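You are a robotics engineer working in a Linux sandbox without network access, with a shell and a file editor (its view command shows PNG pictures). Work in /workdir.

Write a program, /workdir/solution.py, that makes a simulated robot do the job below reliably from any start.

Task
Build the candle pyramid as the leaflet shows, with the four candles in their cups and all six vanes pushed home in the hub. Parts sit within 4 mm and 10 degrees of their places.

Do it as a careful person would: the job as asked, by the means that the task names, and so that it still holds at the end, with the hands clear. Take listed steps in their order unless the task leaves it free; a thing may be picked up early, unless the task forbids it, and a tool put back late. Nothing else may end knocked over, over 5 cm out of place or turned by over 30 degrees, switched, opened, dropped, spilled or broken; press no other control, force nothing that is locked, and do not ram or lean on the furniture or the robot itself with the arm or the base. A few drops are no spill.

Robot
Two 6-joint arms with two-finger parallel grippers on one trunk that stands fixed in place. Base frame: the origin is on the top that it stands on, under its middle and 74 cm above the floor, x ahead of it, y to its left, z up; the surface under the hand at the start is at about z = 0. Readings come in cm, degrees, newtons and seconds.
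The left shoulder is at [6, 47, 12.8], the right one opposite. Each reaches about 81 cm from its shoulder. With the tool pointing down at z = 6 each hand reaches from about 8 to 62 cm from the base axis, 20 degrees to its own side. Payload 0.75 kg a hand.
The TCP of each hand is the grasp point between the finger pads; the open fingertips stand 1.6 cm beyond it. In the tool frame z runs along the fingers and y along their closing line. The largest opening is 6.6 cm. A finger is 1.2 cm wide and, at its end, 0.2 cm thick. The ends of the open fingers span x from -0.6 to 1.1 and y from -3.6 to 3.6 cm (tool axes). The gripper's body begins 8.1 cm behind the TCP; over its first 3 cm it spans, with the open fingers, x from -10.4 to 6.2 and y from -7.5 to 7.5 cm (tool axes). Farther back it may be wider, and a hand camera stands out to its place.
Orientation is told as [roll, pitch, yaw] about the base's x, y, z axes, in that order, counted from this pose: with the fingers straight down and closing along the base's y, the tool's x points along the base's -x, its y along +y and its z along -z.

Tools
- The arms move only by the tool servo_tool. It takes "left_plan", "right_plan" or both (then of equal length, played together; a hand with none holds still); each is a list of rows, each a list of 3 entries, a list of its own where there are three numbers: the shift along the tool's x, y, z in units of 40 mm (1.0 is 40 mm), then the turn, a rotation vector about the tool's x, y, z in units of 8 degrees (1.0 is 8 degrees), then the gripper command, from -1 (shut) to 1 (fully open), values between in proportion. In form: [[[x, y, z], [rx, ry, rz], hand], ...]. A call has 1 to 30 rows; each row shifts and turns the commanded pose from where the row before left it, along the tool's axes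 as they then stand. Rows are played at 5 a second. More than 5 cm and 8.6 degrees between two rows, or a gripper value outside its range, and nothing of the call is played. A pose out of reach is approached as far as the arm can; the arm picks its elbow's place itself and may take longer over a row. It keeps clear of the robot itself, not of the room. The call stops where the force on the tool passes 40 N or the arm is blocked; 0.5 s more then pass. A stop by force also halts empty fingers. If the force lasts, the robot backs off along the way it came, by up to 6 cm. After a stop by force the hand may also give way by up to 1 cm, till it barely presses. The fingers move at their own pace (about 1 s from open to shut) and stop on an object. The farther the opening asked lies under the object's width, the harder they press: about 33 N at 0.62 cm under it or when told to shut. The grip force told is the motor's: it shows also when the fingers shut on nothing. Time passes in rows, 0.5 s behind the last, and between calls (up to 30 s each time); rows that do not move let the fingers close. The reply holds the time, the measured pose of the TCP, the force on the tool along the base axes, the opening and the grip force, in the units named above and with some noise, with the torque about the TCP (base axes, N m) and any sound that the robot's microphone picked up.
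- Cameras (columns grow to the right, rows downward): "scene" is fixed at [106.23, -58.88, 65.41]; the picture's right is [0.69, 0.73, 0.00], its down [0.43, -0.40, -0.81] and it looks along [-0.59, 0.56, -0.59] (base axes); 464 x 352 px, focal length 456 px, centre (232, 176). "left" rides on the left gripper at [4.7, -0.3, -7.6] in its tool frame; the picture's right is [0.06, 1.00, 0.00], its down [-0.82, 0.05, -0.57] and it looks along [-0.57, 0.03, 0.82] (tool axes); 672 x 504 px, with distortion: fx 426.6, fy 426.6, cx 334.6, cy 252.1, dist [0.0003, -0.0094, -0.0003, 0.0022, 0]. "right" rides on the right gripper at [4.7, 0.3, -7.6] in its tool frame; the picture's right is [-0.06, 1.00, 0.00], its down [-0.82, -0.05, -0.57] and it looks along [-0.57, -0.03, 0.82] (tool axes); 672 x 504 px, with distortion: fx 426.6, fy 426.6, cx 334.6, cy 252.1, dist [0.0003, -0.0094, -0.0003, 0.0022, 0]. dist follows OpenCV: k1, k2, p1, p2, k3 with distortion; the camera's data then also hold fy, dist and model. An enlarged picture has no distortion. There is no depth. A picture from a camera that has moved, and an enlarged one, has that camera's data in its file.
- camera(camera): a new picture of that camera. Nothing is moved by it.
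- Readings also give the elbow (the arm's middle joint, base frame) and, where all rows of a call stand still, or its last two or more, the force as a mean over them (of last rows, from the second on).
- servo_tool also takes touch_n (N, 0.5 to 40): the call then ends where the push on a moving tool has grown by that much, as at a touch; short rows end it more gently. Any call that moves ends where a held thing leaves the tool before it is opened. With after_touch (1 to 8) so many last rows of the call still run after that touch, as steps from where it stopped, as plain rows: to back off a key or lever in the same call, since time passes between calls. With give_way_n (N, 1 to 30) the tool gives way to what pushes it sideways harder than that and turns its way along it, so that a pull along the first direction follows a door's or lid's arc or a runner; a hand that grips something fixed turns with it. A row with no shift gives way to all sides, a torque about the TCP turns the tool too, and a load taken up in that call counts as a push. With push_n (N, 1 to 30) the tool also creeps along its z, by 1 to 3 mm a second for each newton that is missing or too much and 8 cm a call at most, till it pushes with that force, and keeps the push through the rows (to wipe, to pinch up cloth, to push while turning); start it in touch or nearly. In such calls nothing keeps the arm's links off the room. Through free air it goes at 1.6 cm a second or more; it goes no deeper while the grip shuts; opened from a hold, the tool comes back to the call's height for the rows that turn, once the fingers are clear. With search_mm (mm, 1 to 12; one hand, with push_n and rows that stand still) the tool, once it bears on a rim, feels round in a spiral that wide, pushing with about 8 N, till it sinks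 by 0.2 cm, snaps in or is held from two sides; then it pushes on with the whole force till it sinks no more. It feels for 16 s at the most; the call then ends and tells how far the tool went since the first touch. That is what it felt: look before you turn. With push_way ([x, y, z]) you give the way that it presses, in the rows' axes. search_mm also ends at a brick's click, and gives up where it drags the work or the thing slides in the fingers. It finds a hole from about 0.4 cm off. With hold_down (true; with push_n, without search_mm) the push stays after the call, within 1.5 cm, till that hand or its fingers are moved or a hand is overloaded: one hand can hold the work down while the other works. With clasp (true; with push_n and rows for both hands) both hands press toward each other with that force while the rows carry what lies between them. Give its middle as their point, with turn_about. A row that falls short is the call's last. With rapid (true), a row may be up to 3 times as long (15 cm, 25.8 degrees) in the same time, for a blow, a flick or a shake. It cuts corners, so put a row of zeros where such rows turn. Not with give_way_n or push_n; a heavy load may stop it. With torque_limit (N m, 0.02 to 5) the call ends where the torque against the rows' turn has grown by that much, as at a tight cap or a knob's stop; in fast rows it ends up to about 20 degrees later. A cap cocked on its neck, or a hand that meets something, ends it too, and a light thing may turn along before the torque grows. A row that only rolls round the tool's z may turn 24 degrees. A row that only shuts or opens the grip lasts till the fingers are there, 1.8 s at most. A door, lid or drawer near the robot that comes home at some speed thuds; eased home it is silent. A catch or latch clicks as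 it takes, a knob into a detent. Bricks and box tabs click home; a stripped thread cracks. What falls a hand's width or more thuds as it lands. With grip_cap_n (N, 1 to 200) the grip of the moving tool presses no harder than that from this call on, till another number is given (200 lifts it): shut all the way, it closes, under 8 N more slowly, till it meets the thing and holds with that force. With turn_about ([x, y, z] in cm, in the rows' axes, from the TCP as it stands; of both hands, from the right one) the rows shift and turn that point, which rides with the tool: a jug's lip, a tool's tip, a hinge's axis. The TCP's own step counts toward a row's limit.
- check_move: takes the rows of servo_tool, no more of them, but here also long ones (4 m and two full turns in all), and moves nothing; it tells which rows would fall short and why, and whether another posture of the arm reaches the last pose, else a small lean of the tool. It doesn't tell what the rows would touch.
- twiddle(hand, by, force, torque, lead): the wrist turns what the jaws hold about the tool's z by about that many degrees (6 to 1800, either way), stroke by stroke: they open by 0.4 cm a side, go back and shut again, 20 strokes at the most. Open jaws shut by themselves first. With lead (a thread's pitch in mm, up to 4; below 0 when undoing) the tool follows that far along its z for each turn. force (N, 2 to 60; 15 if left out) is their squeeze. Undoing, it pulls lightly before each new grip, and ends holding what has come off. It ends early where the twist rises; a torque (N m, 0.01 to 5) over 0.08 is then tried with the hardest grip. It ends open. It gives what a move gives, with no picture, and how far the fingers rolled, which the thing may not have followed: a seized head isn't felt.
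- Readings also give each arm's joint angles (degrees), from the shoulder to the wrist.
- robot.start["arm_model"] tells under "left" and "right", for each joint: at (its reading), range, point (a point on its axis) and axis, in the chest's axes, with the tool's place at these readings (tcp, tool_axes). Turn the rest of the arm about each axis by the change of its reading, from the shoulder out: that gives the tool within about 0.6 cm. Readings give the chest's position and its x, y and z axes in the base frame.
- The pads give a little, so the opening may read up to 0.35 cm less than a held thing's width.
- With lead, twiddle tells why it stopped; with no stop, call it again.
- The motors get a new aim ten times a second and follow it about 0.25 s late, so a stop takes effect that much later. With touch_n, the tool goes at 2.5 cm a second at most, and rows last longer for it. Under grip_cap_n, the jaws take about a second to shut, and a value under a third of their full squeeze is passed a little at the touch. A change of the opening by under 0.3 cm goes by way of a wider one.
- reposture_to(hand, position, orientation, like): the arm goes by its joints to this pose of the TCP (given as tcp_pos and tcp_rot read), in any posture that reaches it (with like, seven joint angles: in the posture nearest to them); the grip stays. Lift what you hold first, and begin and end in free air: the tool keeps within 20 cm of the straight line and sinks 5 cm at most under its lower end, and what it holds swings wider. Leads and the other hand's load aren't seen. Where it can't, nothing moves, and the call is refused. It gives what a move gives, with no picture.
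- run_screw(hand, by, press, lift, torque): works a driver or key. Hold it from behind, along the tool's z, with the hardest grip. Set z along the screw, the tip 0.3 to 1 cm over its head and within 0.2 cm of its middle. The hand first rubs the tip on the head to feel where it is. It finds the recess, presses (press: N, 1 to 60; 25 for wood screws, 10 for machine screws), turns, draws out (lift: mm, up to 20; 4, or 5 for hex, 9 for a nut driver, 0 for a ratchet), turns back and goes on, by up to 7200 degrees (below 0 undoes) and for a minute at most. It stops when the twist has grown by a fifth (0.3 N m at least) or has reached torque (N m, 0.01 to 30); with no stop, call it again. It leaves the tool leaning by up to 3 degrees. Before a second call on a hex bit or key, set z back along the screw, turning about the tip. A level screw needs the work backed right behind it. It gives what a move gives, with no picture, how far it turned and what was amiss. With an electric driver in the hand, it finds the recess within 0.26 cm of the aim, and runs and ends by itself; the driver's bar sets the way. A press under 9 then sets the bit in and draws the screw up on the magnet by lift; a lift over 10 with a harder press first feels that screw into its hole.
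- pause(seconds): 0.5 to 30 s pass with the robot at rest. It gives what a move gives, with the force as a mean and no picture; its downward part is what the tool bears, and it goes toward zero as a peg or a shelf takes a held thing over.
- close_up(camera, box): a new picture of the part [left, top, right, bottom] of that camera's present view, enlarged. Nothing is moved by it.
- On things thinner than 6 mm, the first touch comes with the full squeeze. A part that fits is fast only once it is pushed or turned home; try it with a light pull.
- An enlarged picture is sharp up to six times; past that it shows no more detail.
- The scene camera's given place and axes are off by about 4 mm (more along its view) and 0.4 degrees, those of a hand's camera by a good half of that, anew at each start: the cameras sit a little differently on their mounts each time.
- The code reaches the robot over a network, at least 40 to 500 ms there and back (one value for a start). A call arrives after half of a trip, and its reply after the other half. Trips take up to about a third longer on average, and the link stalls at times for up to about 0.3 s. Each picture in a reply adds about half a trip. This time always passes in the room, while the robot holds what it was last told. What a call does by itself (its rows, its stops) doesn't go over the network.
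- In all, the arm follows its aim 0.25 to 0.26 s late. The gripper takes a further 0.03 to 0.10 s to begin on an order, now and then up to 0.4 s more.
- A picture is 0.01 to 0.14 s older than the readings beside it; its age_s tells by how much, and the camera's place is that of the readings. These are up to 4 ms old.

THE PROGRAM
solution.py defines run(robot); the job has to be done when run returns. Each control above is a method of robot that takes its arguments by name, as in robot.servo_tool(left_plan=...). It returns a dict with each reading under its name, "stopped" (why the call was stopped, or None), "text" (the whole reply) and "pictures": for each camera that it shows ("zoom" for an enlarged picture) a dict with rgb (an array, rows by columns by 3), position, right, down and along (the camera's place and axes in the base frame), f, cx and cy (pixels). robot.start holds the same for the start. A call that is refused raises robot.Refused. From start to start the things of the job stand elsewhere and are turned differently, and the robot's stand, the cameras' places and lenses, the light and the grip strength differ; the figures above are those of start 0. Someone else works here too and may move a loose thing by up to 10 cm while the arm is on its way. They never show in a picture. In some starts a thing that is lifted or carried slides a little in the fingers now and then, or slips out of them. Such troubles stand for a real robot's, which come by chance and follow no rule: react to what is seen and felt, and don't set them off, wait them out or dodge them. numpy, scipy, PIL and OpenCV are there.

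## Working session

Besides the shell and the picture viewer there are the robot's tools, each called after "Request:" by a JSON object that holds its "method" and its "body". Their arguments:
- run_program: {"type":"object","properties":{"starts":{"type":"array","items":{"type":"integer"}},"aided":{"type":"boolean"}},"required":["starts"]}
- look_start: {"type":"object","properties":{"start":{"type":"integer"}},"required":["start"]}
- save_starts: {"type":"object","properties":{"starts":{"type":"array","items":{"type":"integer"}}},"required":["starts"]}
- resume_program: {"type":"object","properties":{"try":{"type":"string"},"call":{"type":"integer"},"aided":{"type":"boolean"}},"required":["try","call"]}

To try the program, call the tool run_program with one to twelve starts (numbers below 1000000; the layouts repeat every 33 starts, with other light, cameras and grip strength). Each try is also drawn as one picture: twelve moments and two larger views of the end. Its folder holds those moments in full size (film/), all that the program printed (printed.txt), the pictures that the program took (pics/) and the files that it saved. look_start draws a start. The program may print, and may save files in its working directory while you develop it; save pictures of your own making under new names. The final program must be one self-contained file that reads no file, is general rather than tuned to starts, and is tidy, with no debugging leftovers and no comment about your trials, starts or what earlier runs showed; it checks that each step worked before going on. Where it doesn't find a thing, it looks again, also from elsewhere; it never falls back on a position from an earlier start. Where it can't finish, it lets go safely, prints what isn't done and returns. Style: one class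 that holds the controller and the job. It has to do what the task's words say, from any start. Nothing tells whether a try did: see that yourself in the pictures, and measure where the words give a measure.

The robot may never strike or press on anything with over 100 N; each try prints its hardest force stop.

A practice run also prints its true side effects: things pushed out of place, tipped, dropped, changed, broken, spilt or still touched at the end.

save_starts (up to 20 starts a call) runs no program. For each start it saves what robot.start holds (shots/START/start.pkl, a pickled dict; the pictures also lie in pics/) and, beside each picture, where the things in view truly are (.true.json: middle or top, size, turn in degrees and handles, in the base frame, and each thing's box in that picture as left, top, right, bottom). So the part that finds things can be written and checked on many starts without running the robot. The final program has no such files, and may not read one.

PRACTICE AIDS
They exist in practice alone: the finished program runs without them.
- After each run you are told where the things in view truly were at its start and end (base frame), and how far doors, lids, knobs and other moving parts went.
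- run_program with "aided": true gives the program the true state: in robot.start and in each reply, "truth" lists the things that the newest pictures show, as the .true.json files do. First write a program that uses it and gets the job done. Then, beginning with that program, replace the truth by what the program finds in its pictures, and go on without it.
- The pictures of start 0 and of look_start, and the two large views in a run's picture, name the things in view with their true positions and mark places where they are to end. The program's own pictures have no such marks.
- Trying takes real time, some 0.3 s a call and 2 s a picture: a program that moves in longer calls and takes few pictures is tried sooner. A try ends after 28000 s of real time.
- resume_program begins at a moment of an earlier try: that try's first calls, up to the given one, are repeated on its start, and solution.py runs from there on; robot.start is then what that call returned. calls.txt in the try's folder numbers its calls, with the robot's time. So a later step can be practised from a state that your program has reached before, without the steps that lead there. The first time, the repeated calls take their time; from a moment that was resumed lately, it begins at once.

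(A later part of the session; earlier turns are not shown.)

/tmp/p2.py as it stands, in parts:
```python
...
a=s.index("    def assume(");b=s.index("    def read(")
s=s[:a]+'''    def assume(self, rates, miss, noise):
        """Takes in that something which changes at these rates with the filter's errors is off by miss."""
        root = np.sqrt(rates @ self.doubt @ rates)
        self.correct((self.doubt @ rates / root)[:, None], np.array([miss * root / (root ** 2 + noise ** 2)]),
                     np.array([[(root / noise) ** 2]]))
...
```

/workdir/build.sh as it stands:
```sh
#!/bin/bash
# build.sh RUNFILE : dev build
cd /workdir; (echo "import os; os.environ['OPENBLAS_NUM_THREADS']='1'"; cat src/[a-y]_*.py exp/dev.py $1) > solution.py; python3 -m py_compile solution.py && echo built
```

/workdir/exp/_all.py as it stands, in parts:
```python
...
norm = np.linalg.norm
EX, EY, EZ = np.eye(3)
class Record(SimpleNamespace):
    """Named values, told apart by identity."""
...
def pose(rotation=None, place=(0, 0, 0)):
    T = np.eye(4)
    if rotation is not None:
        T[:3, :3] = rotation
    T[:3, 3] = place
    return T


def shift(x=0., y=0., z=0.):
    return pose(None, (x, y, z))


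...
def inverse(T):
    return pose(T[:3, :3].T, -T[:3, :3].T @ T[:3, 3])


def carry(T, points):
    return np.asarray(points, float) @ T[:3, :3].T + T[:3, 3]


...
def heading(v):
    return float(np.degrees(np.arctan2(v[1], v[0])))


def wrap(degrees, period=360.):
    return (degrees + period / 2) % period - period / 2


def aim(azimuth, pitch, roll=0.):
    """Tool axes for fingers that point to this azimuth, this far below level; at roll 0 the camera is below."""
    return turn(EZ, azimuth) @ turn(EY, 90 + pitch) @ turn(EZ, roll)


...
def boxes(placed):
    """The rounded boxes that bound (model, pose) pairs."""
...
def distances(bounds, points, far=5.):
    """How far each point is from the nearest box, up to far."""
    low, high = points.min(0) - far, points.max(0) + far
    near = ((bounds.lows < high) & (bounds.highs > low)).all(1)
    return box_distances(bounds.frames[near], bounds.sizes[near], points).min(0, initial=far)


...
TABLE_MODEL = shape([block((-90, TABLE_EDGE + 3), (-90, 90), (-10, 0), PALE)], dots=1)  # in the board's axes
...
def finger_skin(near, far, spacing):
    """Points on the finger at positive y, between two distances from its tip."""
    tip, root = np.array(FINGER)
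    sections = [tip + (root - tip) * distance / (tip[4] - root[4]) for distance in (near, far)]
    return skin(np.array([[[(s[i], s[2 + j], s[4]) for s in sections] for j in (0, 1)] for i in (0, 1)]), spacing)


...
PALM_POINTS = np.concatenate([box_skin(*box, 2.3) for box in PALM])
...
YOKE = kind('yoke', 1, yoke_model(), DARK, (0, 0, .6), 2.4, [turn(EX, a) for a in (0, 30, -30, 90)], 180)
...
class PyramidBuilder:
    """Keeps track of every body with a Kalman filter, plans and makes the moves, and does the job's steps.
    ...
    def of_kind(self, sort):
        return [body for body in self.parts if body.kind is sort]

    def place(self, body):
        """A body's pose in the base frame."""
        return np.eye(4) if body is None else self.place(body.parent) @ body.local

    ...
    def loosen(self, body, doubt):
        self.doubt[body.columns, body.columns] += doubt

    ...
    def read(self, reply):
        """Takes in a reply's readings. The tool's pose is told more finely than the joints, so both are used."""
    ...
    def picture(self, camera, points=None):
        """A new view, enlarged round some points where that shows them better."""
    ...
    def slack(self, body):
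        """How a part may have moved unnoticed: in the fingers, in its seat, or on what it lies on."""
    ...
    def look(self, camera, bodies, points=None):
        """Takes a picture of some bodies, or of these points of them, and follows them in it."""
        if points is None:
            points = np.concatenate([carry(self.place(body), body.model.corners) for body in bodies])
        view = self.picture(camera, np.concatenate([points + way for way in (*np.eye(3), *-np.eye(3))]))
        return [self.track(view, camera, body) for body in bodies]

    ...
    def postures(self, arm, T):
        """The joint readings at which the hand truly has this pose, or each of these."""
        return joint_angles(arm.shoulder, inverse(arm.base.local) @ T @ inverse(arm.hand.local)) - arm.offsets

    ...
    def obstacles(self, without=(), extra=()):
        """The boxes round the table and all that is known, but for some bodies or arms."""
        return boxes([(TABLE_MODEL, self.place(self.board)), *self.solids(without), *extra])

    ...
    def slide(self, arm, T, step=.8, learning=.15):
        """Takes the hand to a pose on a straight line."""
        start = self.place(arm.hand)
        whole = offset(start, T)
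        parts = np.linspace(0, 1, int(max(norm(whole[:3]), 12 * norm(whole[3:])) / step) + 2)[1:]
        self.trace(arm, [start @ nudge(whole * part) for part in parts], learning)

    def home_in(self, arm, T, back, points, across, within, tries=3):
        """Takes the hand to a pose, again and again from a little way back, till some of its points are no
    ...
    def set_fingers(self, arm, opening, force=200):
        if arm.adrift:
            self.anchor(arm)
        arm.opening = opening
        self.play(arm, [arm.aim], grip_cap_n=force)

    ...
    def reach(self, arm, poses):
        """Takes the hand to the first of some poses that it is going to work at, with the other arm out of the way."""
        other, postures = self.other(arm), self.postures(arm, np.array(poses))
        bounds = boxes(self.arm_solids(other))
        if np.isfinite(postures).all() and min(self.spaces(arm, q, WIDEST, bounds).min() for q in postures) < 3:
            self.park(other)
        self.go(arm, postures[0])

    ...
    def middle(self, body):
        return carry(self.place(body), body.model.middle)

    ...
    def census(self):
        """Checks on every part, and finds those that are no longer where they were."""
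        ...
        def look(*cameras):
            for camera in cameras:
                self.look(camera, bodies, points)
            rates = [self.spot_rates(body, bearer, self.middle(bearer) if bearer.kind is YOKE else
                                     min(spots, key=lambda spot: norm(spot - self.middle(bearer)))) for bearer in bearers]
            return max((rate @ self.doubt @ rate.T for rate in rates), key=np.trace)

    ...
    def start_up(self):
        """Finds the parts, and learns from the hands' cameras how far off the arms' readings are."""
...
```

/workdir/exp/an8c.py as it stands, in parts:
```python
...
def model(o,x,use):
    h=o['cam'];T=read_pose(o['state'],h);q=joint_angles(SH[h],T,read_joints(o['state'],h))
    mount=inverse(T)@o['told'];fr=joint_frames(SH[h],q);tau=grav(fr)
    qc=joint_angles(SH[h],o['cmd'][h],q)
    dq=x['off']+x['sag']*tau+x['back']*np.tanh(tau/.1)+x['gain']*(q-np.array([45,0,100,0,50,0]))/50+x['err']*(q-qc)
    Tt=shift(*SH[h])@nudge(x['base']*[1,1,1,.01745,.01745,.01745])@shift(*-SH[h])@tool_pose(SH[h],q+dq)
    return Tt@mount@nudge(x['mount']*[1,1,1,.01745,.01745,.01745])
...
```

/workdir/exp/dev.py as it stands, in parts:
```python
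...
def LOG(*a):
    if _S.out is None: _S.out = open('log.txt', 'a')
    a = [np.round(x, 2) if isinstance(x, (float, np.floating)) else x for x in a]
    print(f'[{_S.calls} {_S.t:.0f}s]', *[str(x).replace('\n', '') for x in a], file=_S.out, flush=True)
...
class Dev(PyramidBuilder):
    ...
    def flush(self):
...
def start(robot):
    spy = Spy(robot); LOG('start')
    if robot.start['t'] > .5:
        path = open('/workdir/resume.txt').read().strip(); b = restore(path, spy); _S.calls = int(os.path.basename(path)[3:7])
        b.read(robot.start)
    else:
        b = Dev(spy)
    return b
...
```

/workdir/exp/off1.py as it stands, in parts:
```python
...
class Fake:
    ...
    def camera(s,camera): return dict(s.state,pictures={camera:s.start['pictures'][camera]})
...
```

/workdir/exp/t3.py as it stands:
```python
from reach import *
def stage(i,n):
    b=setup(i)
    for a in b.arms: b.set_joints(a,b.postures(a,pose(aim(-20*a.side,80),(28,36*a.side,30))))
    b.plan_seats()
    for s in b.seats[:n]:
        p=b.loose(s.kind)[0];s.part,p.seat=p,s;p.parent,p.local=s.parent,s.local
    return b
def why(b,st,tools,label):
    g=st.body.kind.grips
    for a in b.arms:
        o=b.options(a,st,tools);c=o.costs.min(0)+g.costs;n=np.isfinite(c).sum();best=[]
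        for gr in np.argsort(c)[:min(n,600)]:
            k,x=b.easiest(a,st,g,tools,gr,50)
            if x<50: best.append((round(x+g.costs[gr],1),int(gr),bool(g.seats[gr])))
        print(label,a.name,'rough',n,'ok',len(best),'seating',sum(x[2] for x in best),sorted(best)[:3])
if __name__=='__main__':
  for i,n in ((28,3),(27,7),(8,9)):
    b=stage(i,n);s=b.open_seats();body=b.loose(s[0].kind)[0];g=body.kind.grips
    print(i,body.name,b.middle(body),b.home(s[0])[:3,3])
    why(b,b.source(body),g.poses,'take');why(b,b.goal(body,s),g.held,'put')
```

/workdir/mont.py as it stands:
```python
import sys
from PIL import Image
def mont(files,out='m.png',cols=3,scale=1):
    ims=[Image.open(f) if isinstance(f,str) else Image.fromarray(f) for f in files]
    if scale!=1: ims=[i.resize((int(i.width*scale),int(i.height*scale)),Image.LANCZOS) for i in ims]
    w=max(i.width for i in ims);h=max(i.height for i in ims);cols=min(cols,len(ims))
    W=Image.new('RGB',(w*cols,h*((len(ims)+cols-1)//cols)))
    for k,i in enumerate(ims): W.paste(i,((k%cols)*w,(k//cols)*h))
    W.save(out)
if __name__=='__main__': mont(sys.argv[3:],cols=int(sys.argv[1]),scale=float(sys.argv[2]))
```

```bash
cd /workdir/exp; cat > stripf.py <<'E'
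DENSE = finger_skin(0, 3.5, .12)
def dense(gap):
    f = DENSE + (0, gap / 2, 0); return f, f * (1, -1, 1)
def strip_options(b, arm, body, xs, pitches, rolls, room=.12, extra=.25, floor=.0):
    """for each setting the lowest hand pose; returns records"""
    T = b.place(body); c = b.middle(body); u = T[:3, 0] * np.sign(T[:3, 0] @ (arm.shoulder - c)); out = []
    own = boxes([(body.model, T)]); ground = boxes([(TABLE_MODEL, b.place(b.board)), (b.board.model, b.place(b.board))])
    bounds = b.obstacles([body, *b.arms])
    for x, pitch, roll in product(xs, pitches, rolls):
        m = c + x * u; az0 = heading(-u); sgn = np.sign(wrap(heading(m - arm.shoulder) - az0))
        for skew in range(0, 50, 2):
            R = aim(az0 + sgn * skew, pitch, roll * sgn)
            H = pose(R, m) @ shift(-.5, 0, -1.5)
            q = b.postures(arm, np.array([H, H @ shift(z=-3), shift(z=3) @ H]))
            if np.isfinite(q).all() and q[:, 2].min() > 19 and q[0, 1] < 68: break
        else: continue
        best = None
        for h in np.arange(1.6, -1.6, -.08):
            H = shift(z=h) @ pose(R, m) @ shift(-.85, 0, -1.72)
            ys = np.arange(0, 3.4, .04); need = []
            for side in (1, -1):
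                pts = DENSE * (1, side, 1)
                ok = [min(distances(own, carry(H @ shift(0, side * y, -back), pts)).min() for back in (0, .6)) > room for y in ys]
                bad = np.nonzero(~np.array(ok))[0]; need.append(ys[min(bad[-1] + 1, len(ys) - 1)] if len(bad) else None)
            if None in need: continue
            outer = 0 if R[0, 1] > 0 else 1; need[outer] += extra
            gap = sum(need); H = H @ shift(y=(need[0] - need[1]) / 2)
            if gap > 6.6 or distances(ground, carry(H, np.concatenate(dense(gap)))).min() < floor: break
            if distances(bounds, carry(H, PALM_POINTS)).min() < .3: break
            low = [carry(H, f)[:, 2].min() for f in dense(gap)]
            best = Record(H=H, gap=gap, x=x, pitch=pitch, roll=roll, skew=skew, low_out=low[outer], low_in=low[1 - outer], mis=np.degrees(np.arcsin(abs(R[:, 1] @ u))))
        if best: out.append(best)
    return out
E
cat > t4.py <<'E'
from t3 import *
exec(open('/workdir/exp/stripf.py').read())
for i in map(int,sys.argv[1:]):
    b=stage(i,0);y=b.of_kind(YOKE)[0];arm=min(b.arms,key=lambda a:norm(b.middle(y)-a.shoulder))
    print(i,arm.name,carry(y.local,y.model.middle),y.local[:3,:3].ravel())
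    for o in strip_options(b,arm,y,(2,6.5),(40,45),(-12,0,12)): print('  x',o.x,'pitch',o.pitch,'roll',o.roll,'skew',o.skew,'mis',round(o.mis),'gap',round(o.gap,1),'low in/out',round(o.low_in,2),round(o.low_out,2))
E
(timeout 550 python3 t4.py 24 1 > /tmp/s1.txt & timeout 550 python3 t4.py 5 30 > /tmp/s2.txt; wait); cat /tmp/s1.txt /tmp/s2.txt; grep -h "yoke" ../runs/027_start5/log.txt | head -8 | cut -c1-250
```

```text
24 left [18.53  8.9   0.6 ] [ 0. -1.  0.  1.  0.  0.  0.  0.  1.]
  x 2 pitch 40 roll -12 skew 32 mis 39 gap 5.0 low in/out 1.06 0.25
  x 2 pitch 40 roll 0 skew 32 mis 32 gap 3.5 low in/out 1.16 1.16
  x 2 pitch 45 roll -12 skew 36 mis 44 gap 5.2 low in/out 1.07 0.27
  x 2 pitch 45 roll 0 skew 36 mis 36 gap 3.8 low in/out 1.08 1.08
  x 6.5 pitch 40 roll -12 skew 26 mis 33 gap 3.8 low in/out 1.04 0.41
  x 6.5 pitch 40 roll 0 skew 26 mis 26 gap 3.3 low in/out 1.08 1.08
  x 6.5 pitch 45 roll -12 skew 30 mis 38 gap 4.0 low in/out 1.05 0.43
  x 6.5 pitch 45 roll 0 skew 30 mis 30 gap 3.5 low in/out 1.08 1.08
1 right [ 18.75 -20.     1.2 ] [ 0.03  0.   -1.   -1.    0.   -0.03  0.    1.    0.  ]
  x 2 pitch 40 roll -12 skew 28 mis 35 gap 4.5 low in/out 0.8 0.06
  x 2 pitch 40 roll 0 skew 26 mis 26 gap 3.3 low in/out 0.72 0.72
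  x 2 pitch 40 roll 12 skew 26 mis 18 gap 2.6 low in/out 0.64 1.08
  x 2 pitch 45 roll -12 skew 30 mis 38 gap 4.7 low in/out 0.8 0.09
  x 2 pitch 45 roll 0 skew 30 mis 30 gap 3.5 low in/out 0.64 0.64
  x 2 pitch 45 roll 12 skew 30 mis 21 gap 2.8 low in/out 0.56 0.99
  x 6.5 pitch 40 roll -12 skew 24 mis 31 gap 2.8 low in/out 0.54 0.07
  x 6.5 pitch 40 roll 0 skew 24 mis 24 gap 2.4 low in/out 0.56 0.56
  x 6.5 pitch 40 roll 12 skew 24 mis 16 gap 2.2 low in/out 0.56 0.95
  x 6.5 pitch 45 roll -12 skew 26 mis 34 gap 3.0 low in/out 0.46 0.0
  x 6.5 pitch 45 roll 0 skew 26 mis 26 gap 2.5 low in/out 0.4 0.4
  x 6.5 pitch 45 roll 12 skew 26 mis 17 gap 2.3 low in/out 0.33 0.7
5 left [17.45 16.6   1.86] [ 0.09 -0.87  0.48  1.    0.08 -0.04  0.    0.48  0.87]
  x 2 pitch 40 roll -12 skew 22 mis 29 gap 4.7 low in/out 1.46 0.69
  x 2 pitch 40 roll 0 skew 22 mis 22 gap 3.7 low in/out 1.46 1.46
  x 2 pitch 40 roll 12 skew 22 mis 14 gap 3.2 low in/out 1.43 1.97
  x 2 pitch 45 roll -12 skew 24 mis 32 gap 4.8 low in/out 1.46 0.73
  x 2 pitch 45 roll 0 skew 24 mis 24 gap 3.8 low in/out 1.46 1.46
  x 2 pitch 45 roll 12 skew 24 mis 15 gap 3.3 low in/out 1.44 1.95
  x 6.5 pitch 40 roll -12 skew 22 mis 29 gap 4.0 low in/out 1.46 0.79
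  x 6.5 pitch 40 roll 0 skew 22 mis 22 gap 3.7 low in/out 1.46 1.46
  x 6.5 pitch 40 roll 12 skew 22 mis 14 gap 3.2 low in/out 1.43 1.97
  x 6.5 pitch 45 roll -12 skew 24 mis 32 gap 4.2 low in/out 1.46 0.81
  x 6.5 pitch 45 roll 0 skew 24 mis 24 gap 3.8 low in/out 1.46 1.46
  x 6.5 pitch 45 roll 12 skew 22 mis 13 gap 3.2 low in/out 1.45 1.95
30 left [17.55  2.4   1.79] [-0.09 -0.87  0.48  1.   -0.08  0.04  0.    0.48  0.87]
  x 2 pitch 40 roll -12 skew 24 mis 31 gap 4.9 low in/out 1.41 0.6
  x 2 pitch 40 roll 0 skew 24 mis 24 gap 3.8 low in/out 1.47 1.47
  x 2 pitch 40 roll 12 skew 24 mis 16 gap 3.1 low in/out 1.44 1.96
  x 2 pitch 45 roll -12 skew 32 mis 40 gap 5.8 low in/out 1.44 0.57
  x 2 pitch 45 roll 0 skew 32 mis 32 gap 4.1 low in/out 1.47 1.47
  x 2 pitch 45 roll 12 skew 30 mis 21 gap 3.3 low in/out 1.44 1.95
  x 6.5 pitch 40 roll -12 skew 16 mis 23 gap 3.8 low in/out 1.45 0.82
  x 6.5 pitch 40 roll 0 skew 16 mis 16 gap 3.4 low in/out 1.47 1.47
  x 6.5 pitch 40 roll 12 skew 14 mis 6 gap 3.0 low in/out 1.45 1.96
  x 6.5 pitch 45 roll -12 skew 20 mis 28 gap 4.0 low in/out 1.45 0.84
  x 6.5 pitch 45 roll 0 skew 18 mis 18 gap 3.5 low in/out 1.47 1.47
  x 6.5 pitch 45 roll 12 skew 18 mis 9 gap 3.1 low in/out 1.47 1.95
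[15 13s] yoke adopt True 0.98
[16 13s]   look left f427 hand+.97/z1.7/s1.0 foot+.91/z.8/s.2 yoke+.96/z.9/s.9 vane+.95/z1.2/s.8 vane+.92/z1.5/s.8 vane+.89/z3.3/s.8 vane+.71>.95/z2.7/s.8 vane+.96/z2.1/s.9 vane+.90/z3.2/s.9
[18 40s]   look left f427 hand+.98/z.7/s1.0 foot+.95/z2.3/s.7 turn+.92/z1.2/s.5 post+.91/z3.5/s.7 post+.88/z2.2/s.7 yoke+.89/z1.7/s.9 shaf?.77/z.9/s.2 cand?.75/z.2/s.0 hub+.53>.82/z2.9/s.4 vane+.97/z1.4/s.8 vane+.95/z1.3/s.8 vane+.71/z1.1/s.8
[21 47s]   look right f427 hand+.94/z.9/s1.0 foot+.83/z2.0/s.7 turn+.85/z.9/s.5 yoke+.86/z2.9/s.9 vane+.85/z1.1/s.9 vane+.93/z1.8/s.9 vane+.79/z2.7/s.9 vane+.76/z2.1/s.6 vane-.54/z.4/s.6 vane+.88/z2.5/s.7
[21 47s] TRUTH foot d[-0.15  0.11  0.08] | turntable d[-0.11  0.09  0.11] | post d[-0.14  0.07  0.05] | post d[-0.12  0.06  0.04] | yoke d[-0.12  0.08 -0.11] | shaft d[-0.32  0.01 -0.04] | candle d[ 0.    0.28 -0.01] | candle d[ 0.    0.25 -0.01] | c
[21 47s] prepare yoke None ('left', np.float64(11.3), 'left', np.float64(1.4))
[23 64s]   look left f427 yoke+.78/z1.6/s.7
[24 64s]   look scene f1997 yoke+.98/z.5/s.9
```

```bash
cd /workdir; ls runs/027_start5/pics | head -60 | grep png | tr '\n' ' '; python3 mont.py 3 0.8 runs/027_start5/pics/{019_left,024_left,025_zoom}.png; sed -n 14,26p runs/027_start5/log.txt | cut -c1-200
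```

```text
000_left.png 000_right.png 000_scene.png 007_scene.png 008_zoom.png 009_zoom.png 010_zoom.png 011_zoom.png 012_zoom.png 013_zoom.png 014_zoom.png 015_zoom.png 016_zoom.png 017_zoom.png 018_left.png 021_left.png 022_right.png 026_right.png 029_left.png 030_zoom.png 043_scene.png 044_zoom.png 045_zoom.png 046_zoom.png 047_zoom.png 048_zoom.png 049_zoom.png 050_zoom.png 051_zoom.png 052_zoom.png [21 47s] TRUTH foot d[-0.15  0.11  0.08] | turntable d[-0.11  0.09  0.11] | post d[-0.14  0.07  0.05] | post d[-0.12  0.06  0.04] | yoke d[-0.12  0.08 -0.11] | shaft d[-0.32  0.01 -0.04] | candle d[ 0
[21 47s] STEP 0 cpu 26 real 100 MB 170
[21 47s] prepare yoke None ('left', np.float64(11.3), 'left', np.float64(1.4))
[23 64s]   look left f427 yoke+.78/z1.6/s.7
[24 64s]   look scene f1997 yoke+.98/z.5/s.9
[24 64s] moved [-0.01 -0.02  0.02] [ 0.84  0.81 -0.39]
[25 67s]   home_in [ 0.05  0.05 -0.06]
[26 69s]   home_in [ 0.05  0.13 -0.07]
[27 71s] gripped yoke 0.01 2.4 25.6
[29 75s] TROUBLE the fingers did not get a good hold of the yoke
[29 75s] STEP 0 cpu 36 real 132 MB 197
[42 89s]   look scene f415 foot+.91/z.3/s.7 turn+.92/z.4/s.5 post+.93/z.6/s.7 post+.91/z.7/s.7 yoke-.30/z1.9/s.9 shaf+.85/z1.9/s.9 cand+.79>>>.91/z.9/s.7 cand+.80/z.6/s.6 cand+.89/z.6/s.6 cand+.77/z.7
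[43 89s]   look scene f1997 yoke-.25/z2.5/s.9Traceback (most recent call last):
  File "/workdir/mont.py", line 10, in <module>
    if __name__=='__main__': mont(sys.argv[3:],cols=int(sys.argv[1]),scale=float(sys.argv[2]))
                             ~~~~^^^^^^^^^^^^^^^^^^^^^^^^^^^^^^^^^^^^^^^^^^^^^^^^^^^^^^^^^^^^^
  File "/workdir/mont.py", line 4, in mont
    ims=[Image.open(f) if isinstance(f,str) else Image.fromarray(f) for f in files]
         ~~~~~~~~~~^^^
    fp = builtins.open(filename, "rb")
FileNotFoundError: [Errno 2] No such file or directory: 'runs/027_start5/pics/019_left.png'
```

View /workdir/m.png

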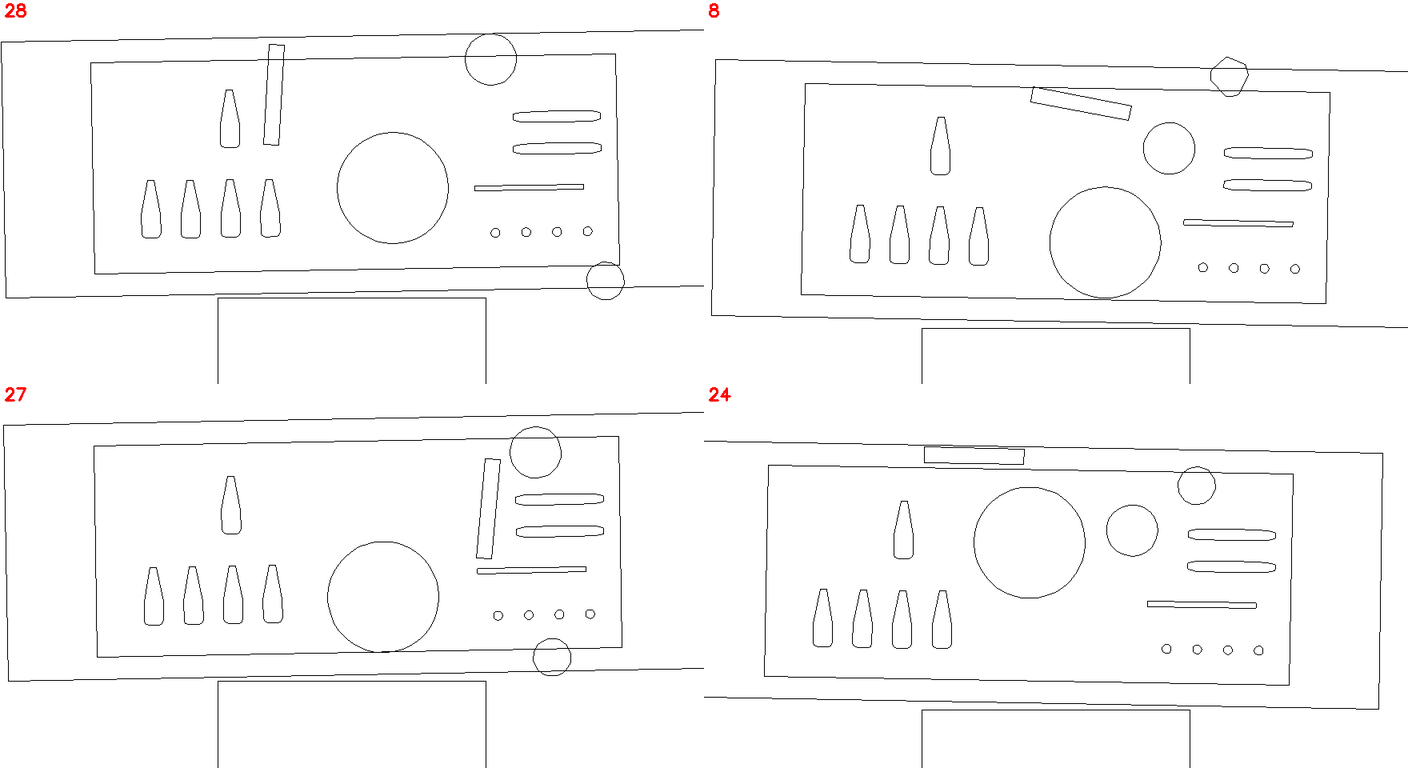

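```bash
cd /workdir; python3 mont.py 3 0.75 runs/027_start5/pics/{021_left,029_left,030_zoom}.png
```

```text
(no output)
```

View /workdir/m.png

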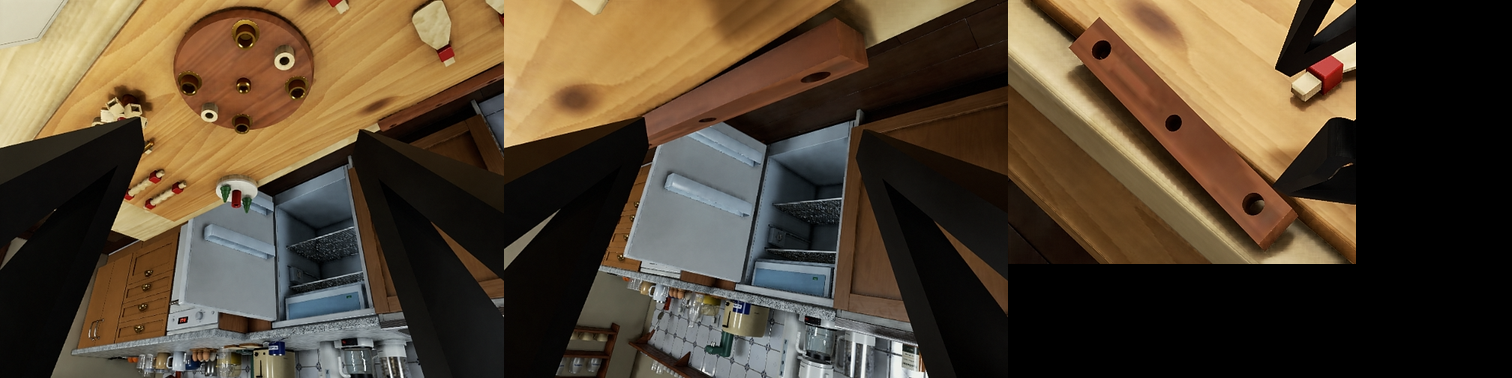

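```bash
cd /workdir; cat > exp/run3_body.py <<'E'
def ytruth(b, tag):
    r = b.robot.camera(camera='scene'); B = inverse(b.place(b.board))
    for t in r.get('truth', []):
        if 'yoke' in t['name']: LOG('YOKE', tag, carry(B, np.array(t['centre'], float)), 'yaw', t['yaw'], 'tilt', t['tilt'], 'gaps', b.left.gap, b.right.gap)
def snap(b, p, tag):
    v = PyramidBuilder.picture(b, b.scene, p + np.array(list(product((-9, 9), (-9, 9), (-1, 5))))); cv2.imwrite(f'snap_{tag}.png', v.rgb[..., ::-1])
def do_grip(b, arm, y, x, pitch, roll, extra, floor, force=200):
    def opt(): return strip_options(b, arm, y, (x,), (pitch,), (roll,), extra=extra, floor=floor)[0]
    o = opt(); arm.opening = arm.release = o.gap
    b.reach(arm, [o.H @ shift(z=-k) for k in (3, 0)])
    for m in (y,): b.loosen(m, b.slack(m) / 3)
    LOG([b.look(c, [y]) for c in (arm.camera, b.scene)]); o = opt(); LOG('opt', o.skew, o.mis, o.gap, o.low_in, o.low_out)
    arm.opening = o.gap; p = b.middle(y)
    b.home_in(arm, o.H @ shift(z=-1.5), -.7 * o.H[:3, 2], [(.4, 0, 1.7)], np.eye(3), .15, tries=3)
    b.home_in(arm, o.H, -.7 * o.H[:3, 2], [(.4, 0, 1.7)], np.eye(3), .15, tries=3)
    snap(b, p, 'a'); ytruth(b, 'open')
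    b.set_fingers(arm, 0, force); snap(b, p, 'b'); ytruth(b, 'shut')
    b.slide(arm, shift(z=3) @ b.place(arm.hand)); snap(b, p, 'c'); ytruth(b, 'lifted')
def do_drag(b, arm, y, x, side, way, press, steps):
    def hand():
        T = b.place(y); c = b.middle(y); u = T[:3, 0] * np.sign(T[:3, 0] @ (arm.shoulder - c)); up = T[:3, 2] * np.sign(T[2, 2]); w = T[:3, 1] * np.sign(T[0, 1])
        m = c + x * u + .6 * up + side * w
        for pitch in range(65, 38, -2):
            H = pose(aim(heading(m - arm.shoulder), pitch), m) @ shift(-.85, 0, -1.72)
            q = b.postures(arm, np.array([H, shift(z=3) @ H, shift(x=1.2) @ H]))
            if np.isfinite(q).all() and q[:, 2].min() > 21 and q[:, 1].max() < 66: return H, pitch
    H, pitch = hand(); arm.opening = 0
    b.reach(arm, [shift(z=3) @ H, H]); b.loosen(y, b.slack(y) / 3)
    LOG(pitch, [b.look(c, [y]) for c in (arm.camera, b.scene)]); H, pitch = hand(); p = b.middle(y)
    b.home_in(arm, shift(z=.6) @ H, EZ / 2, [(.4, 0, 1.7)], np.eye(3), .15, tries=3)
    b.slide(arm, shift(z=-press) @ H, .3, learning=0); snap(b, p, 'a'); ytruth(b, 'pressed')
    for k in range(1, steps + 1):
        b.slide(arm, shift(*np.array(way) * k / steps) @ shift(z=-press) @ H, .3, learning=0); ytruth(b, f'drag{k}')
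        LOG('  tip', carry(b.place(arm.hand), (.85, 0, 1.72)) - carry(H, (.85, 0, 1.72)))
    snap(b, p, 'b')
    b.slide(arm, shift(z=2.5) @ b.place(arm.hand)); snap(b, p, 'c'); ytruth(b, 'left')
def run(robot):
    b = start(robot); n = int(os.getcwd().split('start')[-1])
    try:
        b.start_up(); y = b.of_kind(YOKE)[0]; arm = min(b.arms, key=lambda a: norm(b.middle(y) - a.shoulder))
        LOG('est', carry(y.local, y.model.middle), y.local[2, :3]); ytruth(b, 'start')
        for f, *args in VARIANT[n]:
            f(b, arm, y, *args)
            if f is do_drag: b.census()
    except Exception:
        LOG('CRASH', ' // '.join(l.strip() for l in traceback.format_exc().split('\n') if '~~' not in l and '^^' not in l)[-900:])
    b.flush()
E
cat > /tmp/v.py <<'E'
VARIANT = {5: [(do_grip, 3, 40, -12, .2, .03)], 38: [(do_grip, 3, 40, 0, .2, .03)], 30: [(do_grip, 6, 40, -10, .2, .03)],
           63: [(do_drag, 6.2, 0, (-4, 0, .5), .6, 3)], 71: [(do_drag, 4.5, -.5, (-4, 0, .3), .6, 3)],
           24: [(do_drag, 6.2, 0, (1.1, 0, 0), .7, 1), (do_grip, 6, 40, 0, .1, .0)], 57: [(do_drag, 4, 0, (1., 0, 0), .6, 1), (do_grip, 4, 40, 0, .1, .0)],
           1: [(do_grip, 3, 42, 8, .2, .1)]}
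E
cat exp/stripf.py exp/run3_body.py /tmp/v.py > exp/run3.py; ./build.sh exp/run3.py
```

```text
built
```

Request:
{"method": "run_program", "body": {"starts": [5,38,30,63,71,24,57,1], "aided": true}}

```text
start 5: the program ran to its end; ended at 46 s after 21 calls; force stops 0; side effects: none; picture: runs/028_start5/film.png
truly, at the start (base frame, cm): pyramid foot middle [49.0, 5.0, 2.9], turned 90.0 degrees; tree turntable middle [66.9, -13.7, 3.8], turned -178.0 degrees; turned post middle [54.0, -26.5, 2.2], turned 31.0 degrees; turned post middle [59.0, -26.5, 2.2], turned 31.0 degrees; pyramid yoke middle [69.6, 21.7, 1.5], turned 85.0 degrees; brass shaft middle [48.0, -22.0, 2.6], turned 180.0 degrees; small beeswax candle middle [41.0, -31.0, 4.3], turned 90.0 degrees; small beeswax candle middle [41.0, -26.2, 4.3], turned 90.0 degrees; small beeswax candle middle [41.0, -21.4, 4.3], turned 90.0 degrees; small beeswax candle middle [41.0, -16.6, 4.3], turned 90.0 degrees; vane hub middle [41.5, -9.5, 4.4], turned 90.0 degrees; pyramid vane middle [45.2, 18.5, 2.1], turned 90.0 degrees; pyramid vane middle [45.2, 24.7, 2.1], turned 90.0 degrees; pyramid vane middle [45.2, 30.9, 2.1], turned 90.0 degrees; pyramid vane middle [45.2, 37.1, 2.1], turned 90.0 degrees; pyramid vane middle [59.2, 24.7, 2.1], turned 90.0 degrees
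truly, at the end (base frame, cm): pyramid foot middle [49.0, 5.0, 2.9], turned 90.0 degrees; tree turntable middle [66.9, -13.7, 3.8], turned -178.0 degrees; turned post middle [54.0, -26.5, 2.2], turned 31.0 degrees; turned post middle [59.0, -26.5, 2.2], turned 31.0 degrees; pyramid yoke middle [69.6, 21.7, 1.5], turned 85.0 degrees; brass shaft middle [48.0, -22.0, 2.6], turned 180.0 degrees; small beeswax candle middle [41.0, -31.0, 4.3], turned 90.0 degrees; small beeswax candle middle [41.0, -26.2, 4.3], turned 90.0 degrees; small beeswax candle middle [41.0, -21.4, 4.3], turned 90.0 degrees; small beeswax candle middle [41.0, -16.6, 4.3], turned 90.0 degrees; vane hub middle [41.5, -9.5, 4.4], turned 90.0 degrees; pyramid vane middle [45.2, 18.5, 2.1], turned 90.0 degrees; pyramid vane middle [45.2, 24.7, 2.1], turned 90.0 degrees; pyramid vane middle [45.2, 30.9, 2.1], turned 90.0 degrees; pyramid vane middle [45.2, 37.1, 2.1], turned 90.0 degrees; pyramid vane middle [59.2, 24.7, 2.1], turned 90.0 degrees

start 38: the program ran to its end; ended at 37 s after 21 calls; force stops 0; side effects: none; picture: runs/028_start38/film.png
truly, at the start (base frame, cm): pyramid foot middle [49.0, 5.0, 2.9], turned 90.0 degrees; tree turntable middle [66.9, -13.7, 3.8], turned -178.0 degrees; turned post middle [54.0, -26.5, 2.2], turned 31.0 degrees; turned post middle [59.0, -26.5, 2.2], turned 31.0 degrees; pyramid yoke middle [69.6, 21.7, 1.5], turned 85.0 degrees; brass shaft middle [48.0, -22.0, 2.6], turned 180.0 degrees; small beeswax candle middle [41.0, -31.0, 4.3], turned 90.0 degrees; small beeswax candle middle [41.0, -26.2, 4.3], turned 90.0 degrees; small beeswax candle middle [41.0, -21.4, 4.3], turned 90.0 degrees; small beeswax candle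 middle [41.0, -16.6, 4.3], turned 90.0 degrees; vane hub middle [41.5, -9.5, 4.4], turned 90.0 degrees; pyramid vane middle [45.2, 18.5, 2.1], turned 90.0 degrees; pyramid vane middle [45.2, 24.7, 2.1], turned 90.0 degrees; pyramid vane middle [45.2, 30.9, 2.1], turned 90.0 degrees; pyramid vane middle [45.2, 37.1, 2.1], turned 90.0 degrees; pyramid vane middle [59.2, 24.7, 2.1], turned 90.0 degrees
truly, at the end (base frame, cm): pyramid foot middle [49.0, 5.0, 2.9], turned 90.0 degrees; tree turntable middle [66.9, -13.7, 3.8], turned -178.0 degrees; turned post middle [54.0, -26.5, 2.2], turned 31.0 degrees; turned post middle [59.0, -26.5, 2.2], turned 31.0 degrees; pyramid yoke middle [69.6, 21.7, 1.5], turned 85.0 degrees; brass shaft middle [48.0, -22.0, 2.6], turned 180.0 degrees; small beeswax candle middle [41.0, -31.0, 4.3], turned 90.0 degrees; small beeswax candle middle [41.0, -26.2, 4.3], turned 90.0 degrees; small beeswax candle middle [41.0, -21.4, 4.3], turned 90.0 degrees; small beeswax candle middle [41.0, -16.6, 4.3], turned 90.0 degrees; vane hub middle [41.5, -9.5, 4.4], turned 90.0 degrees; pyramid vane middle [45.2, 18.5, 2.1], turned 90.0 degrees; pyramid vane middle [45.2, 24.7, 2.1], turned 90.0 degrees; pyramid vane middle [45.2, 30.9, 2.1], turned 90.0 degrees; pyramid vane middle [45.2, 37.1, 2.1], turned 90.0 degrees; pyramid vane middle [59.2, 24.7, 2.1], turned 90.0 degrees

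start 30: the program ran to its end; ended at 41 s after 22 calls; force stops 0; side effects: none; picture: runs/028_start30/film.png
truly, at the start (base frame, cm): pyramid foot middle [48.4, 5.1, 2.9], turned 90.0 degrees; tree turntable middle [62.4, -10.8, 3.8], turned -164.0 degrees; turned post middle [53.3, -26.4, 2.2], turned 39.0 degrees; turned post middle [58.3, -26.4, 2.2], turned 39.0 degrees; pyramid yoke middle [69.1, 7.6, 1.5], turned 95.0 degrees; brass shaft middle [47.4, -21.9, 2.6], turned 180.0 degrees; small beeswax candle middle [40.3, -30.9, 4.3], turned 90.0 degrees; small beeswax candle middle [40.3, -26.1, 4.3], turned 90.0 degrees; small beeswax candle middle [40.3, -21.3, 4.3], turned 90.0 degrees; small beeswax candle middle [40.3, -16.5, 4.3], turned 90.0 degrees; vane hub middle [31.8, -30.4, 3.0], turned -101.0 degrees; pyramid vane middle [44.7, 18.6, 2.1], turned 90.0 degrees; pyramid vane middle [44.7, 24.8, 2.1], turned 90.0 degrees; pyramid vane middle [44.7, 31.0, 2.1], turned 90.0 degrees; pyramid vane middle [44.8, 37.2, 2.1], turned 90.0 degrees; pyramid vane middle [58.7, 24.8, 2.1], turned 90.0 degrees
truly, at the end (base frame, cm): pyramid foot middle [48.4, 5.1, 2.9], turned 90.0 degrees; tree turntable middle [62.4, -10.8, 3.8], turned -164.0 degrees; turned post middle [53.3, -26.4, 2.2], turned 39.0 degrees; turned post middle [58.3, -26.4, 2.2], turned 39.0 degrees; pyramid yoke middle [69.1, 7.6, 1.5], turned 95.0 degrees; brass shaft middle [47.4, -21.9, 2.6], turned 180.0 degrees; small beeswax candle middle [40.3, -30.9, 4.3], turned 90.0 degrees; small beeswax candle middle [40.3, -26.1, 4.3], turned 90.0 degrees; small beeswax candle middle [40.3, -21.3, 4.3], turned 90.0 degrees; small beeswax candle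 middle [40.3, -16.5, 4.3], turned 90.0 degrees; vane hub middle [31.8, -30.4, 3.0], turned -101.0 degrees; pyramid vane middle [44.7, 18.6, 2.1], turned 90.0 degrees; pyramid vane middle [44.7, 24.8, 2.1], turned 90.0 degrees; pyramid vane middle [44.7, 31.0, 2.1], turned 90.0 degrees; pyramid vane middle [44.8, 37.2, 2.1], turned 90.0 degrees; pyramid vane middle [58.7, 24.8, 2.1], turned 90.0 degrees

start 63: the program ran to its end; ended at 43 s after 22 calls; force stops 0; side effects: none; picture: runs/028_start63/film.png
truly, at the start (base frame, cm): pyramid foot middle [48.4, 5.1, 2.9], turned 90.0 degrees; tree turntable middle [62.4, -10.8, 3.8], turned -164.0 degrees; turned post middle [53.3, -26.4, 2.2], turned 39.0 degrees; turned post middle [58.3, -26.4, 2.2], turned 39.0 degrees; pyramid yoke middle [69.1, 7.6, 1.5], turned 95.0 degrees; brass shaft middle [47.4, -21.9, 2.6], turned 180.0 degrees; small beeswax candle middle [40.3, -30.9, 4.3], turned 90.0 degrees; small beeswax candle middle [40.3, -26.1, 4.3], turned 90.0 degrees; small beeswax candle middle [40.3, -21.3, 4.3], turned 90.0 degrees; small beeswax candle middle [40.3, -16.5, 4.3], turned 90.0 degrees; vane hub middle [31.8, -30.4, 3.0], turned -101.0 degrees; pyramid vane middle [44.7, 18.6, 2.1], turned 90.0 degrees; pyramid vane middle [44.7, 24.8, 2.1], turned 90.0 degrees; pyramid vane middle [44.7, 31.0, 2.1], turned 90.0 degrees; pyramid vane middle [44.8, 37.2, 2.1], turned 90.0 degrees; pyramid vane middle [58.7, 24.8, 2.1], turned 90.0 degrees
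truly, at the end (base frame, cm): pyramid foot middle [48.4, 5.1, 2.9], turned 90.0 degrees; tree turntable middle [62.4, -10.8, 3.8], turned -164.0 degrees; turned post middle [53.3, -26.4, 2.2], turned 39.0 degrees; turned post middle [58.3, -26.4, 2.2], turned 39.0 degrees; pyramid yoke middle [69.1, 7.6, 1.5], turned 95.0 degrees; brass shaft middle [47.4, -21.9, 2.6], turned 180.0 degrees; small beeswax candle middle [40.3, -30.9, 4.3], turned 90.0 degrees; small beeswax candle middle [40.3, -26.1, 4.3], turned 90.0 degrees; small beeswax candle middle [40.3, -21.3, 4.3], turned 90.0 degrees; small beeswax candle middle [40.3, -16.5, 4.3], turned 90.0 degrees; vane hub middle [31.8, -30.4, 3.0], turned -101.0 degrees; pyramid vane middle [44.7, 18.6, 2.1], turned 90.0 degrees; pyramid vane middle [44.7, 24.8, 2.1], turned 90.0 degrees; pyramid vane middle [44.7, 31.0, 2.1], turned 90.0 degrees; pyramid vane middle [44.8, 37.2, 2.1], turned 90.0 degrees; pyramid vane middle [58.7, 24.8, 2.1], turned 90.0 degrees

start 71: the program ran to its end; ended at 42 s after 21 calls; force stops 0; side effects: none; picture: runs/028_start71/film.png
truly, at the start (base frame, cm): pyramid foot middle [49.0, 5.0, 2.9], turned 90.0 degrees; tree turntable middle [66.9, -13.7, 3.8], turned -178.0 degrees; turned post middle [54.0, -26.5, 2.2], turned 31.0 degrees; turned post middle [59.0, -26.5, 2.2], turned 31.0 degrees; pyramid yoke middle [69.6, 21.7, 1.5], turned 85.0 degrees; brass shaft middle [48.0, -22.0, 2.6], turned 180.0 degrees; small beeswax candle middle [41.0, -31.0, 4.3], turned 90.0 degrees; small beeswax candle middle [41.0, -26.2, 4.3], turned 90.0 degrees; small beeswax candle middle [41.0, -21.4, 4.3], turned 90.0 degrees; small beeswax candle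 middle [41.0, -16.6, 4.3], turned 90.0 degrees; vane hub middle [41.5, -9.5, 4.4], turned 90.0 degrees; pyramid vane middle [45.2, 18.5, 2.1], turned 90.0 degrees; pyramid vane middle [45.2, 24.7, 2.1], turned 90.0 degrees; pyramid vane middle [45.2, 30.9, 2.1], turned 90.0 degrees; pyramid vane middle [45.2, 37.1, 2.1], turned 90.0 degrees; pyramid vane middle [59.2, 24.7, 2.1], turned 90.0 degrees
truly, at the end (base frame, cm): pyramid foot middle [49.0, 5.0, 2.9], turned 90.0 degrees; tree turntable middle [66.9, -13.7, 3.8], turned -178.0 degrees; turned post middle [54.0, -26.5, 2.2], turned 31.0 degrees; turned post middle [59.0, -26.5, 2.2], turned 31.0 degrees; pyramid yoke middle [69.6, 21.7, 1.5], turned 85.0 degrees; brass shaft middle [48.0, -22.0, 2.6], turned 180.0 degrees; small beeswax candle middle [41.0, -31.0, 4.3], turned 90.0 degrees; small beeswax candle middle [41.0, -26.2, 4.3], turned 90.0 degrees; small beeswax candle middle [41.0, -21.4, 4.3], turned 90.0 degrees; small beeswax candle middle [41.0, -16.6, 4.3], turned 90.0 degrees; vane hub middle [41.5, -9.5, 4.4], turned 90.0 degrees; pyramid vane middle [45.2, 18.5, 2.1], turned 90.0 degrees; pyramid vane middle [45.2, 24.7, 2.1], turned 90.0 degrees; pyramid vane middle [45.2, 30.9, 2.1], turned 90.0 degrees; pyramid vane middle [45.2, 37.1, 2.1], turned 90.0 degrees; pyramid vane middle [59.2, 24.7, 2.1], turned 90.0 degrees

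start 24: the program ran to its end; ended at 40 s after 19 calls; force stops 0; side effects: none; picture: runs/028_start24/film.png
truly, at the start (base frame, cm): pyramid foot middle [57.2, 4.1, 2.9], turned -3.0 degrees; tree turntable middle [59.1, -11.9, 3.8], turned 89.0 degrees; turned post middle [53.4, -27.4, 2.2], turned 162.0 degrees; turned post middle [58.4, -27.4, 2.2], turned 162.0 degrees; pyramid yoke middle [70.8, 12.8, 0.6], turned 89.0 degrees; brass shaft middle [47.5, -22.8, 2.6], turned 179.0 degrees; small beeswax candle middle [40.3, -31.7, 4.3], turned 89.0 degrees; small beeswax candle middle [40.4, -26.9, 4.3], turned 89.0 degrees; small beeswax candle middle [40.4, -22.1, 4.3], turned 89.0 degrees; small beeswax candle middle [40.5, -17.3, 4.3], turned 89.0 degrees; vane hub middle [66.1, -22.0, 4.4], turned -115.0 degrees; pyramid vane middle [45.2, 17.8, 2.1], turned 89.0 degrees; pyramid vane middle [45.2, 24.0, 2.1], turned 89.0 degrees; pyramid vane middle [45.3, 30.2, 2.1], turned 89.0 degrees; pyramid vane middle [45.4, 36.4, 2.1], turned 89.0 degrees; pyramid vane middle [59.2, 23.8, 2.1], turned 89.0 degrees
truly, at the end (base frame, cm): pyramid foot middle [57.2, 4.1, 2.9], turned -3.0 degrees; tree turntable middle [59.1, -11.9, 3.8], turned 89.0 degrees; turned post middle [53.4, -27.4, 2.2], turned 162.0 degrees; turned post middle [58.4, -27.4, 2.2], turned 162.0 degrees; pyramid yoke middle [70.8, 12.8, 0.6], turned 89.0 degrees; brass shaft middle [47.5, -22.8, 2.6], turned 179.0 degrees; small beeswax candle middle [40.3, -31.7, 4.3], turned 89.0 degrees; small beeswax candle middle [40.4, -26.9, 4.3], turned 89.0 degrees; small beeswax candle middle [40.4, -22.1, 4.3], turned 89.0 degrees; small beeswax candle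 middle [40.5, -17.3, 4.3], turned 89.0 degrees; vane hub middle [66.1, -22.0, 4.4], turned -115.0 degrees; pyramid vane middle [45.2, 17.8, 2.1], turned 89.0 degrees; pyramid vane middle [45.2, 24.0, 2.1], turned 89.0 degrees; pyramid vane middle [45.3, 30.2, 2.1], turned 89.0 degrees; pyramid vane middle [45.4, 36.4, 2.1], turned 89.0 degrees; pyramid vane middle [59.2, 23.8, 2.1], turned 89.0 degrees

start 57: the program ran to its end; ended at 41 s after 22 calls; force stops 0; side effects: none; picture: runs/028_start57/film.png
truly, at the start (base frame, cm): pyramid foot middle [57.2, 4.1, 2.9], turned -3.0 degrees; tree turntable middle [59.1, -11.9, 3.8], turned 89.0 degrees; turned post middle [53.4, -27.3, 2.2], turned 162.0 degrees; turned post middle [58.4, -27.4, 2.2], turned 162.0 degrees; pyramid yoke middle [70.8, 12.8, 0.6], turned 89.0 degrees; brass shaft middle [47.5, -22.8, 2.6], turned 179.0 degrees; small beeswax candle middle [40.3, -31.7, 4.3], turned 89.0 degrees; small beeswax candle middle [40.4, -26.9, 4.3], turned 89.0 degrees; small beeswax candle middle [40.4, -22.1, 4.3], turned 89.0 degrees; small beeswax candle middle [40.5, -17.3, 4.3], turned 89.0 degrees; vane hub middle [66.1, -22.0, 4.4], turned -115.0 degrees; pyramid vane middle [45.2, 17.8, 2.1], turned 89.0 degrees; pyramid vane middle [45.2, 24.0, 2.1], turned 89.0 degrees; pyramid vane middle [45.3, 30.2, 2.1], turned 89.0 degrees; pyramid vane middle [45.4, 36.4, 2.1], turned 89.0 degrees; pyramid vane middle [59.2, 23.8, 2.1], turned 89.0 degrees
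truly, at the end (base frame, cm): pyramid foot middle [57.2, 4.1, 2.9], turned -3.0 degrees; tree turntable middle [59.1, -11.9, 3.8], turned 89.0 degrees; turned post middle [53.4, -27.3, 2.2], turned 162.0 degrees; turned post middle [58.4, -27.4, 2.2], turned 162.0 degrees; pyramid yoke middle [70.8, 12.8, 0.6], turned 89.0 degrees; brass shaft middle [47.5, -22.8, 2.6], turned 179.0 degrees; small beeswax candle middle [40.3, -31.7, 4.3], turned 89.0 degrees; small beeswax candle middle [40.4, -26.9, 4.3], turned 89.0 degrees; small beeswax candle middle [40.4, -22.1, 4.3], turned 89.0 degrees; small beeswax candle middle [40.5, -17.3, 4.3], turned 89.0 degrees; vane hub middle [66.1, -22.0, 4.4], turned -115.0 degrees; pyramid vane middle [45.2, 17.8, 2.1], turned 89.0 degrees; pyramid vane middle [45.2, 24.0, 2.1], turned 89.0 degrees; pyramid vane middle [45.3, 30.2, 2.1], turned 89.0 degrees; pyramid vane middle [45.4, 36.4, 2.1], turned 89.0 degrees; pyramid vane middle [59.2, 23.8, 2.1], turned 89.0 degrees

start 1: the program ran to its end; ended at 42 s after 19 calls; force stops 0; side effects: none; picture: runs/028_start1/film.png
truly, at the start (base frame, cm): pyramid foot middle [51.7, 5.3, 2.9], turned 6.0 degrees; tree turntable middle [59.1, -11.5, 3.8], turned 90.0 degrees; turned post middle [53.6, -27.0, 2.2], turned 78.0 degrees; turned post middle [58.6, -27.0, 2.2], turned 78.0 degrees; pyramid yoke middle [70.5, -15.4, 1.2], turned -88.0 degrees; brass shaft middle [47.6, -22.5, 2.6], turned 180.0 degrees; small beeswax candle middle [40.6, -31.4, 4.3], turned 90.0 degrees; small beeswax candle middle [40.6, -26.6, 4.3], turned 90.0 degrees; small beeswax candle middle [40.6, -21.8, 4.3], turned 90.0 degrees; small beeswax candle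 middle [40.6, -17.0, 4.3], turned 90.0 degrees; vane hub middle [31.7, -28.3, 3.0], turned -61.0 degrees; pyramid vane middle [45.0, 18.1, 2.1], turned 90.0 degrees; pyramid vane middle [45.0, 24.3, 2.1], turned 90.0 degrees; pyramid vane middle [45.0, 30.5, 2.1], turned 90.0 degrees; pyramid vane middle [45.0, 36.7, 2.1], turned 90.0 degrees; pyramid vane middle [59.0, 24.2, 2.1], turned 90.0 degrees
truly, at the end (base frame, cm): pyramid foot middle [51.7, 5.3, 2.9], turned 6.0 degrees; tree turntable middle [59.1, -11.5, 3.8], turned 90.0 degrees; turned post middle [53.6, -27.0, 2.2], turned 78.0 degrees; turned post middle [58.6, -27.0, 2.2], turned 78.0 degrees; pyramid yoke middle [70.5, -15.4, 1.2], turned -88.0 degrees; brass shaft middle [47.6, -22.5, 2.6], turned 180.0 degrees; small beeswax candle middle [40.6, -31.4, 4.3], turned 90.0 degrees; small beeswax candle middle [40.6, -26.6, 4.3], turned 90.0 degrees; small beeswax candle middle [40.6, -21.8, 4.3], turned 90.0 degrees; small beeswax candle middle [40.6, -17.0, 4.3], turned 90.0 degrees; vane hub middle [31.7, -28.3, 3.0], turned -61.0 degrees; pyramid vane middle [45.0, 18.1, 2.1], turned 90.0 degrees; pyramid vane middle [45.0, 24.3, 2.1], turned 90.0 degrees; pyramid vane middle [45.0, 30.5, 2.1], turned 90.0 degrees; pyramid vane middle [45.0, 36.7, 2.1], turned 90.0 degrees; pyramid vane middle [59.0, 24.2, 2.1], turned 90.0 degrees
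```

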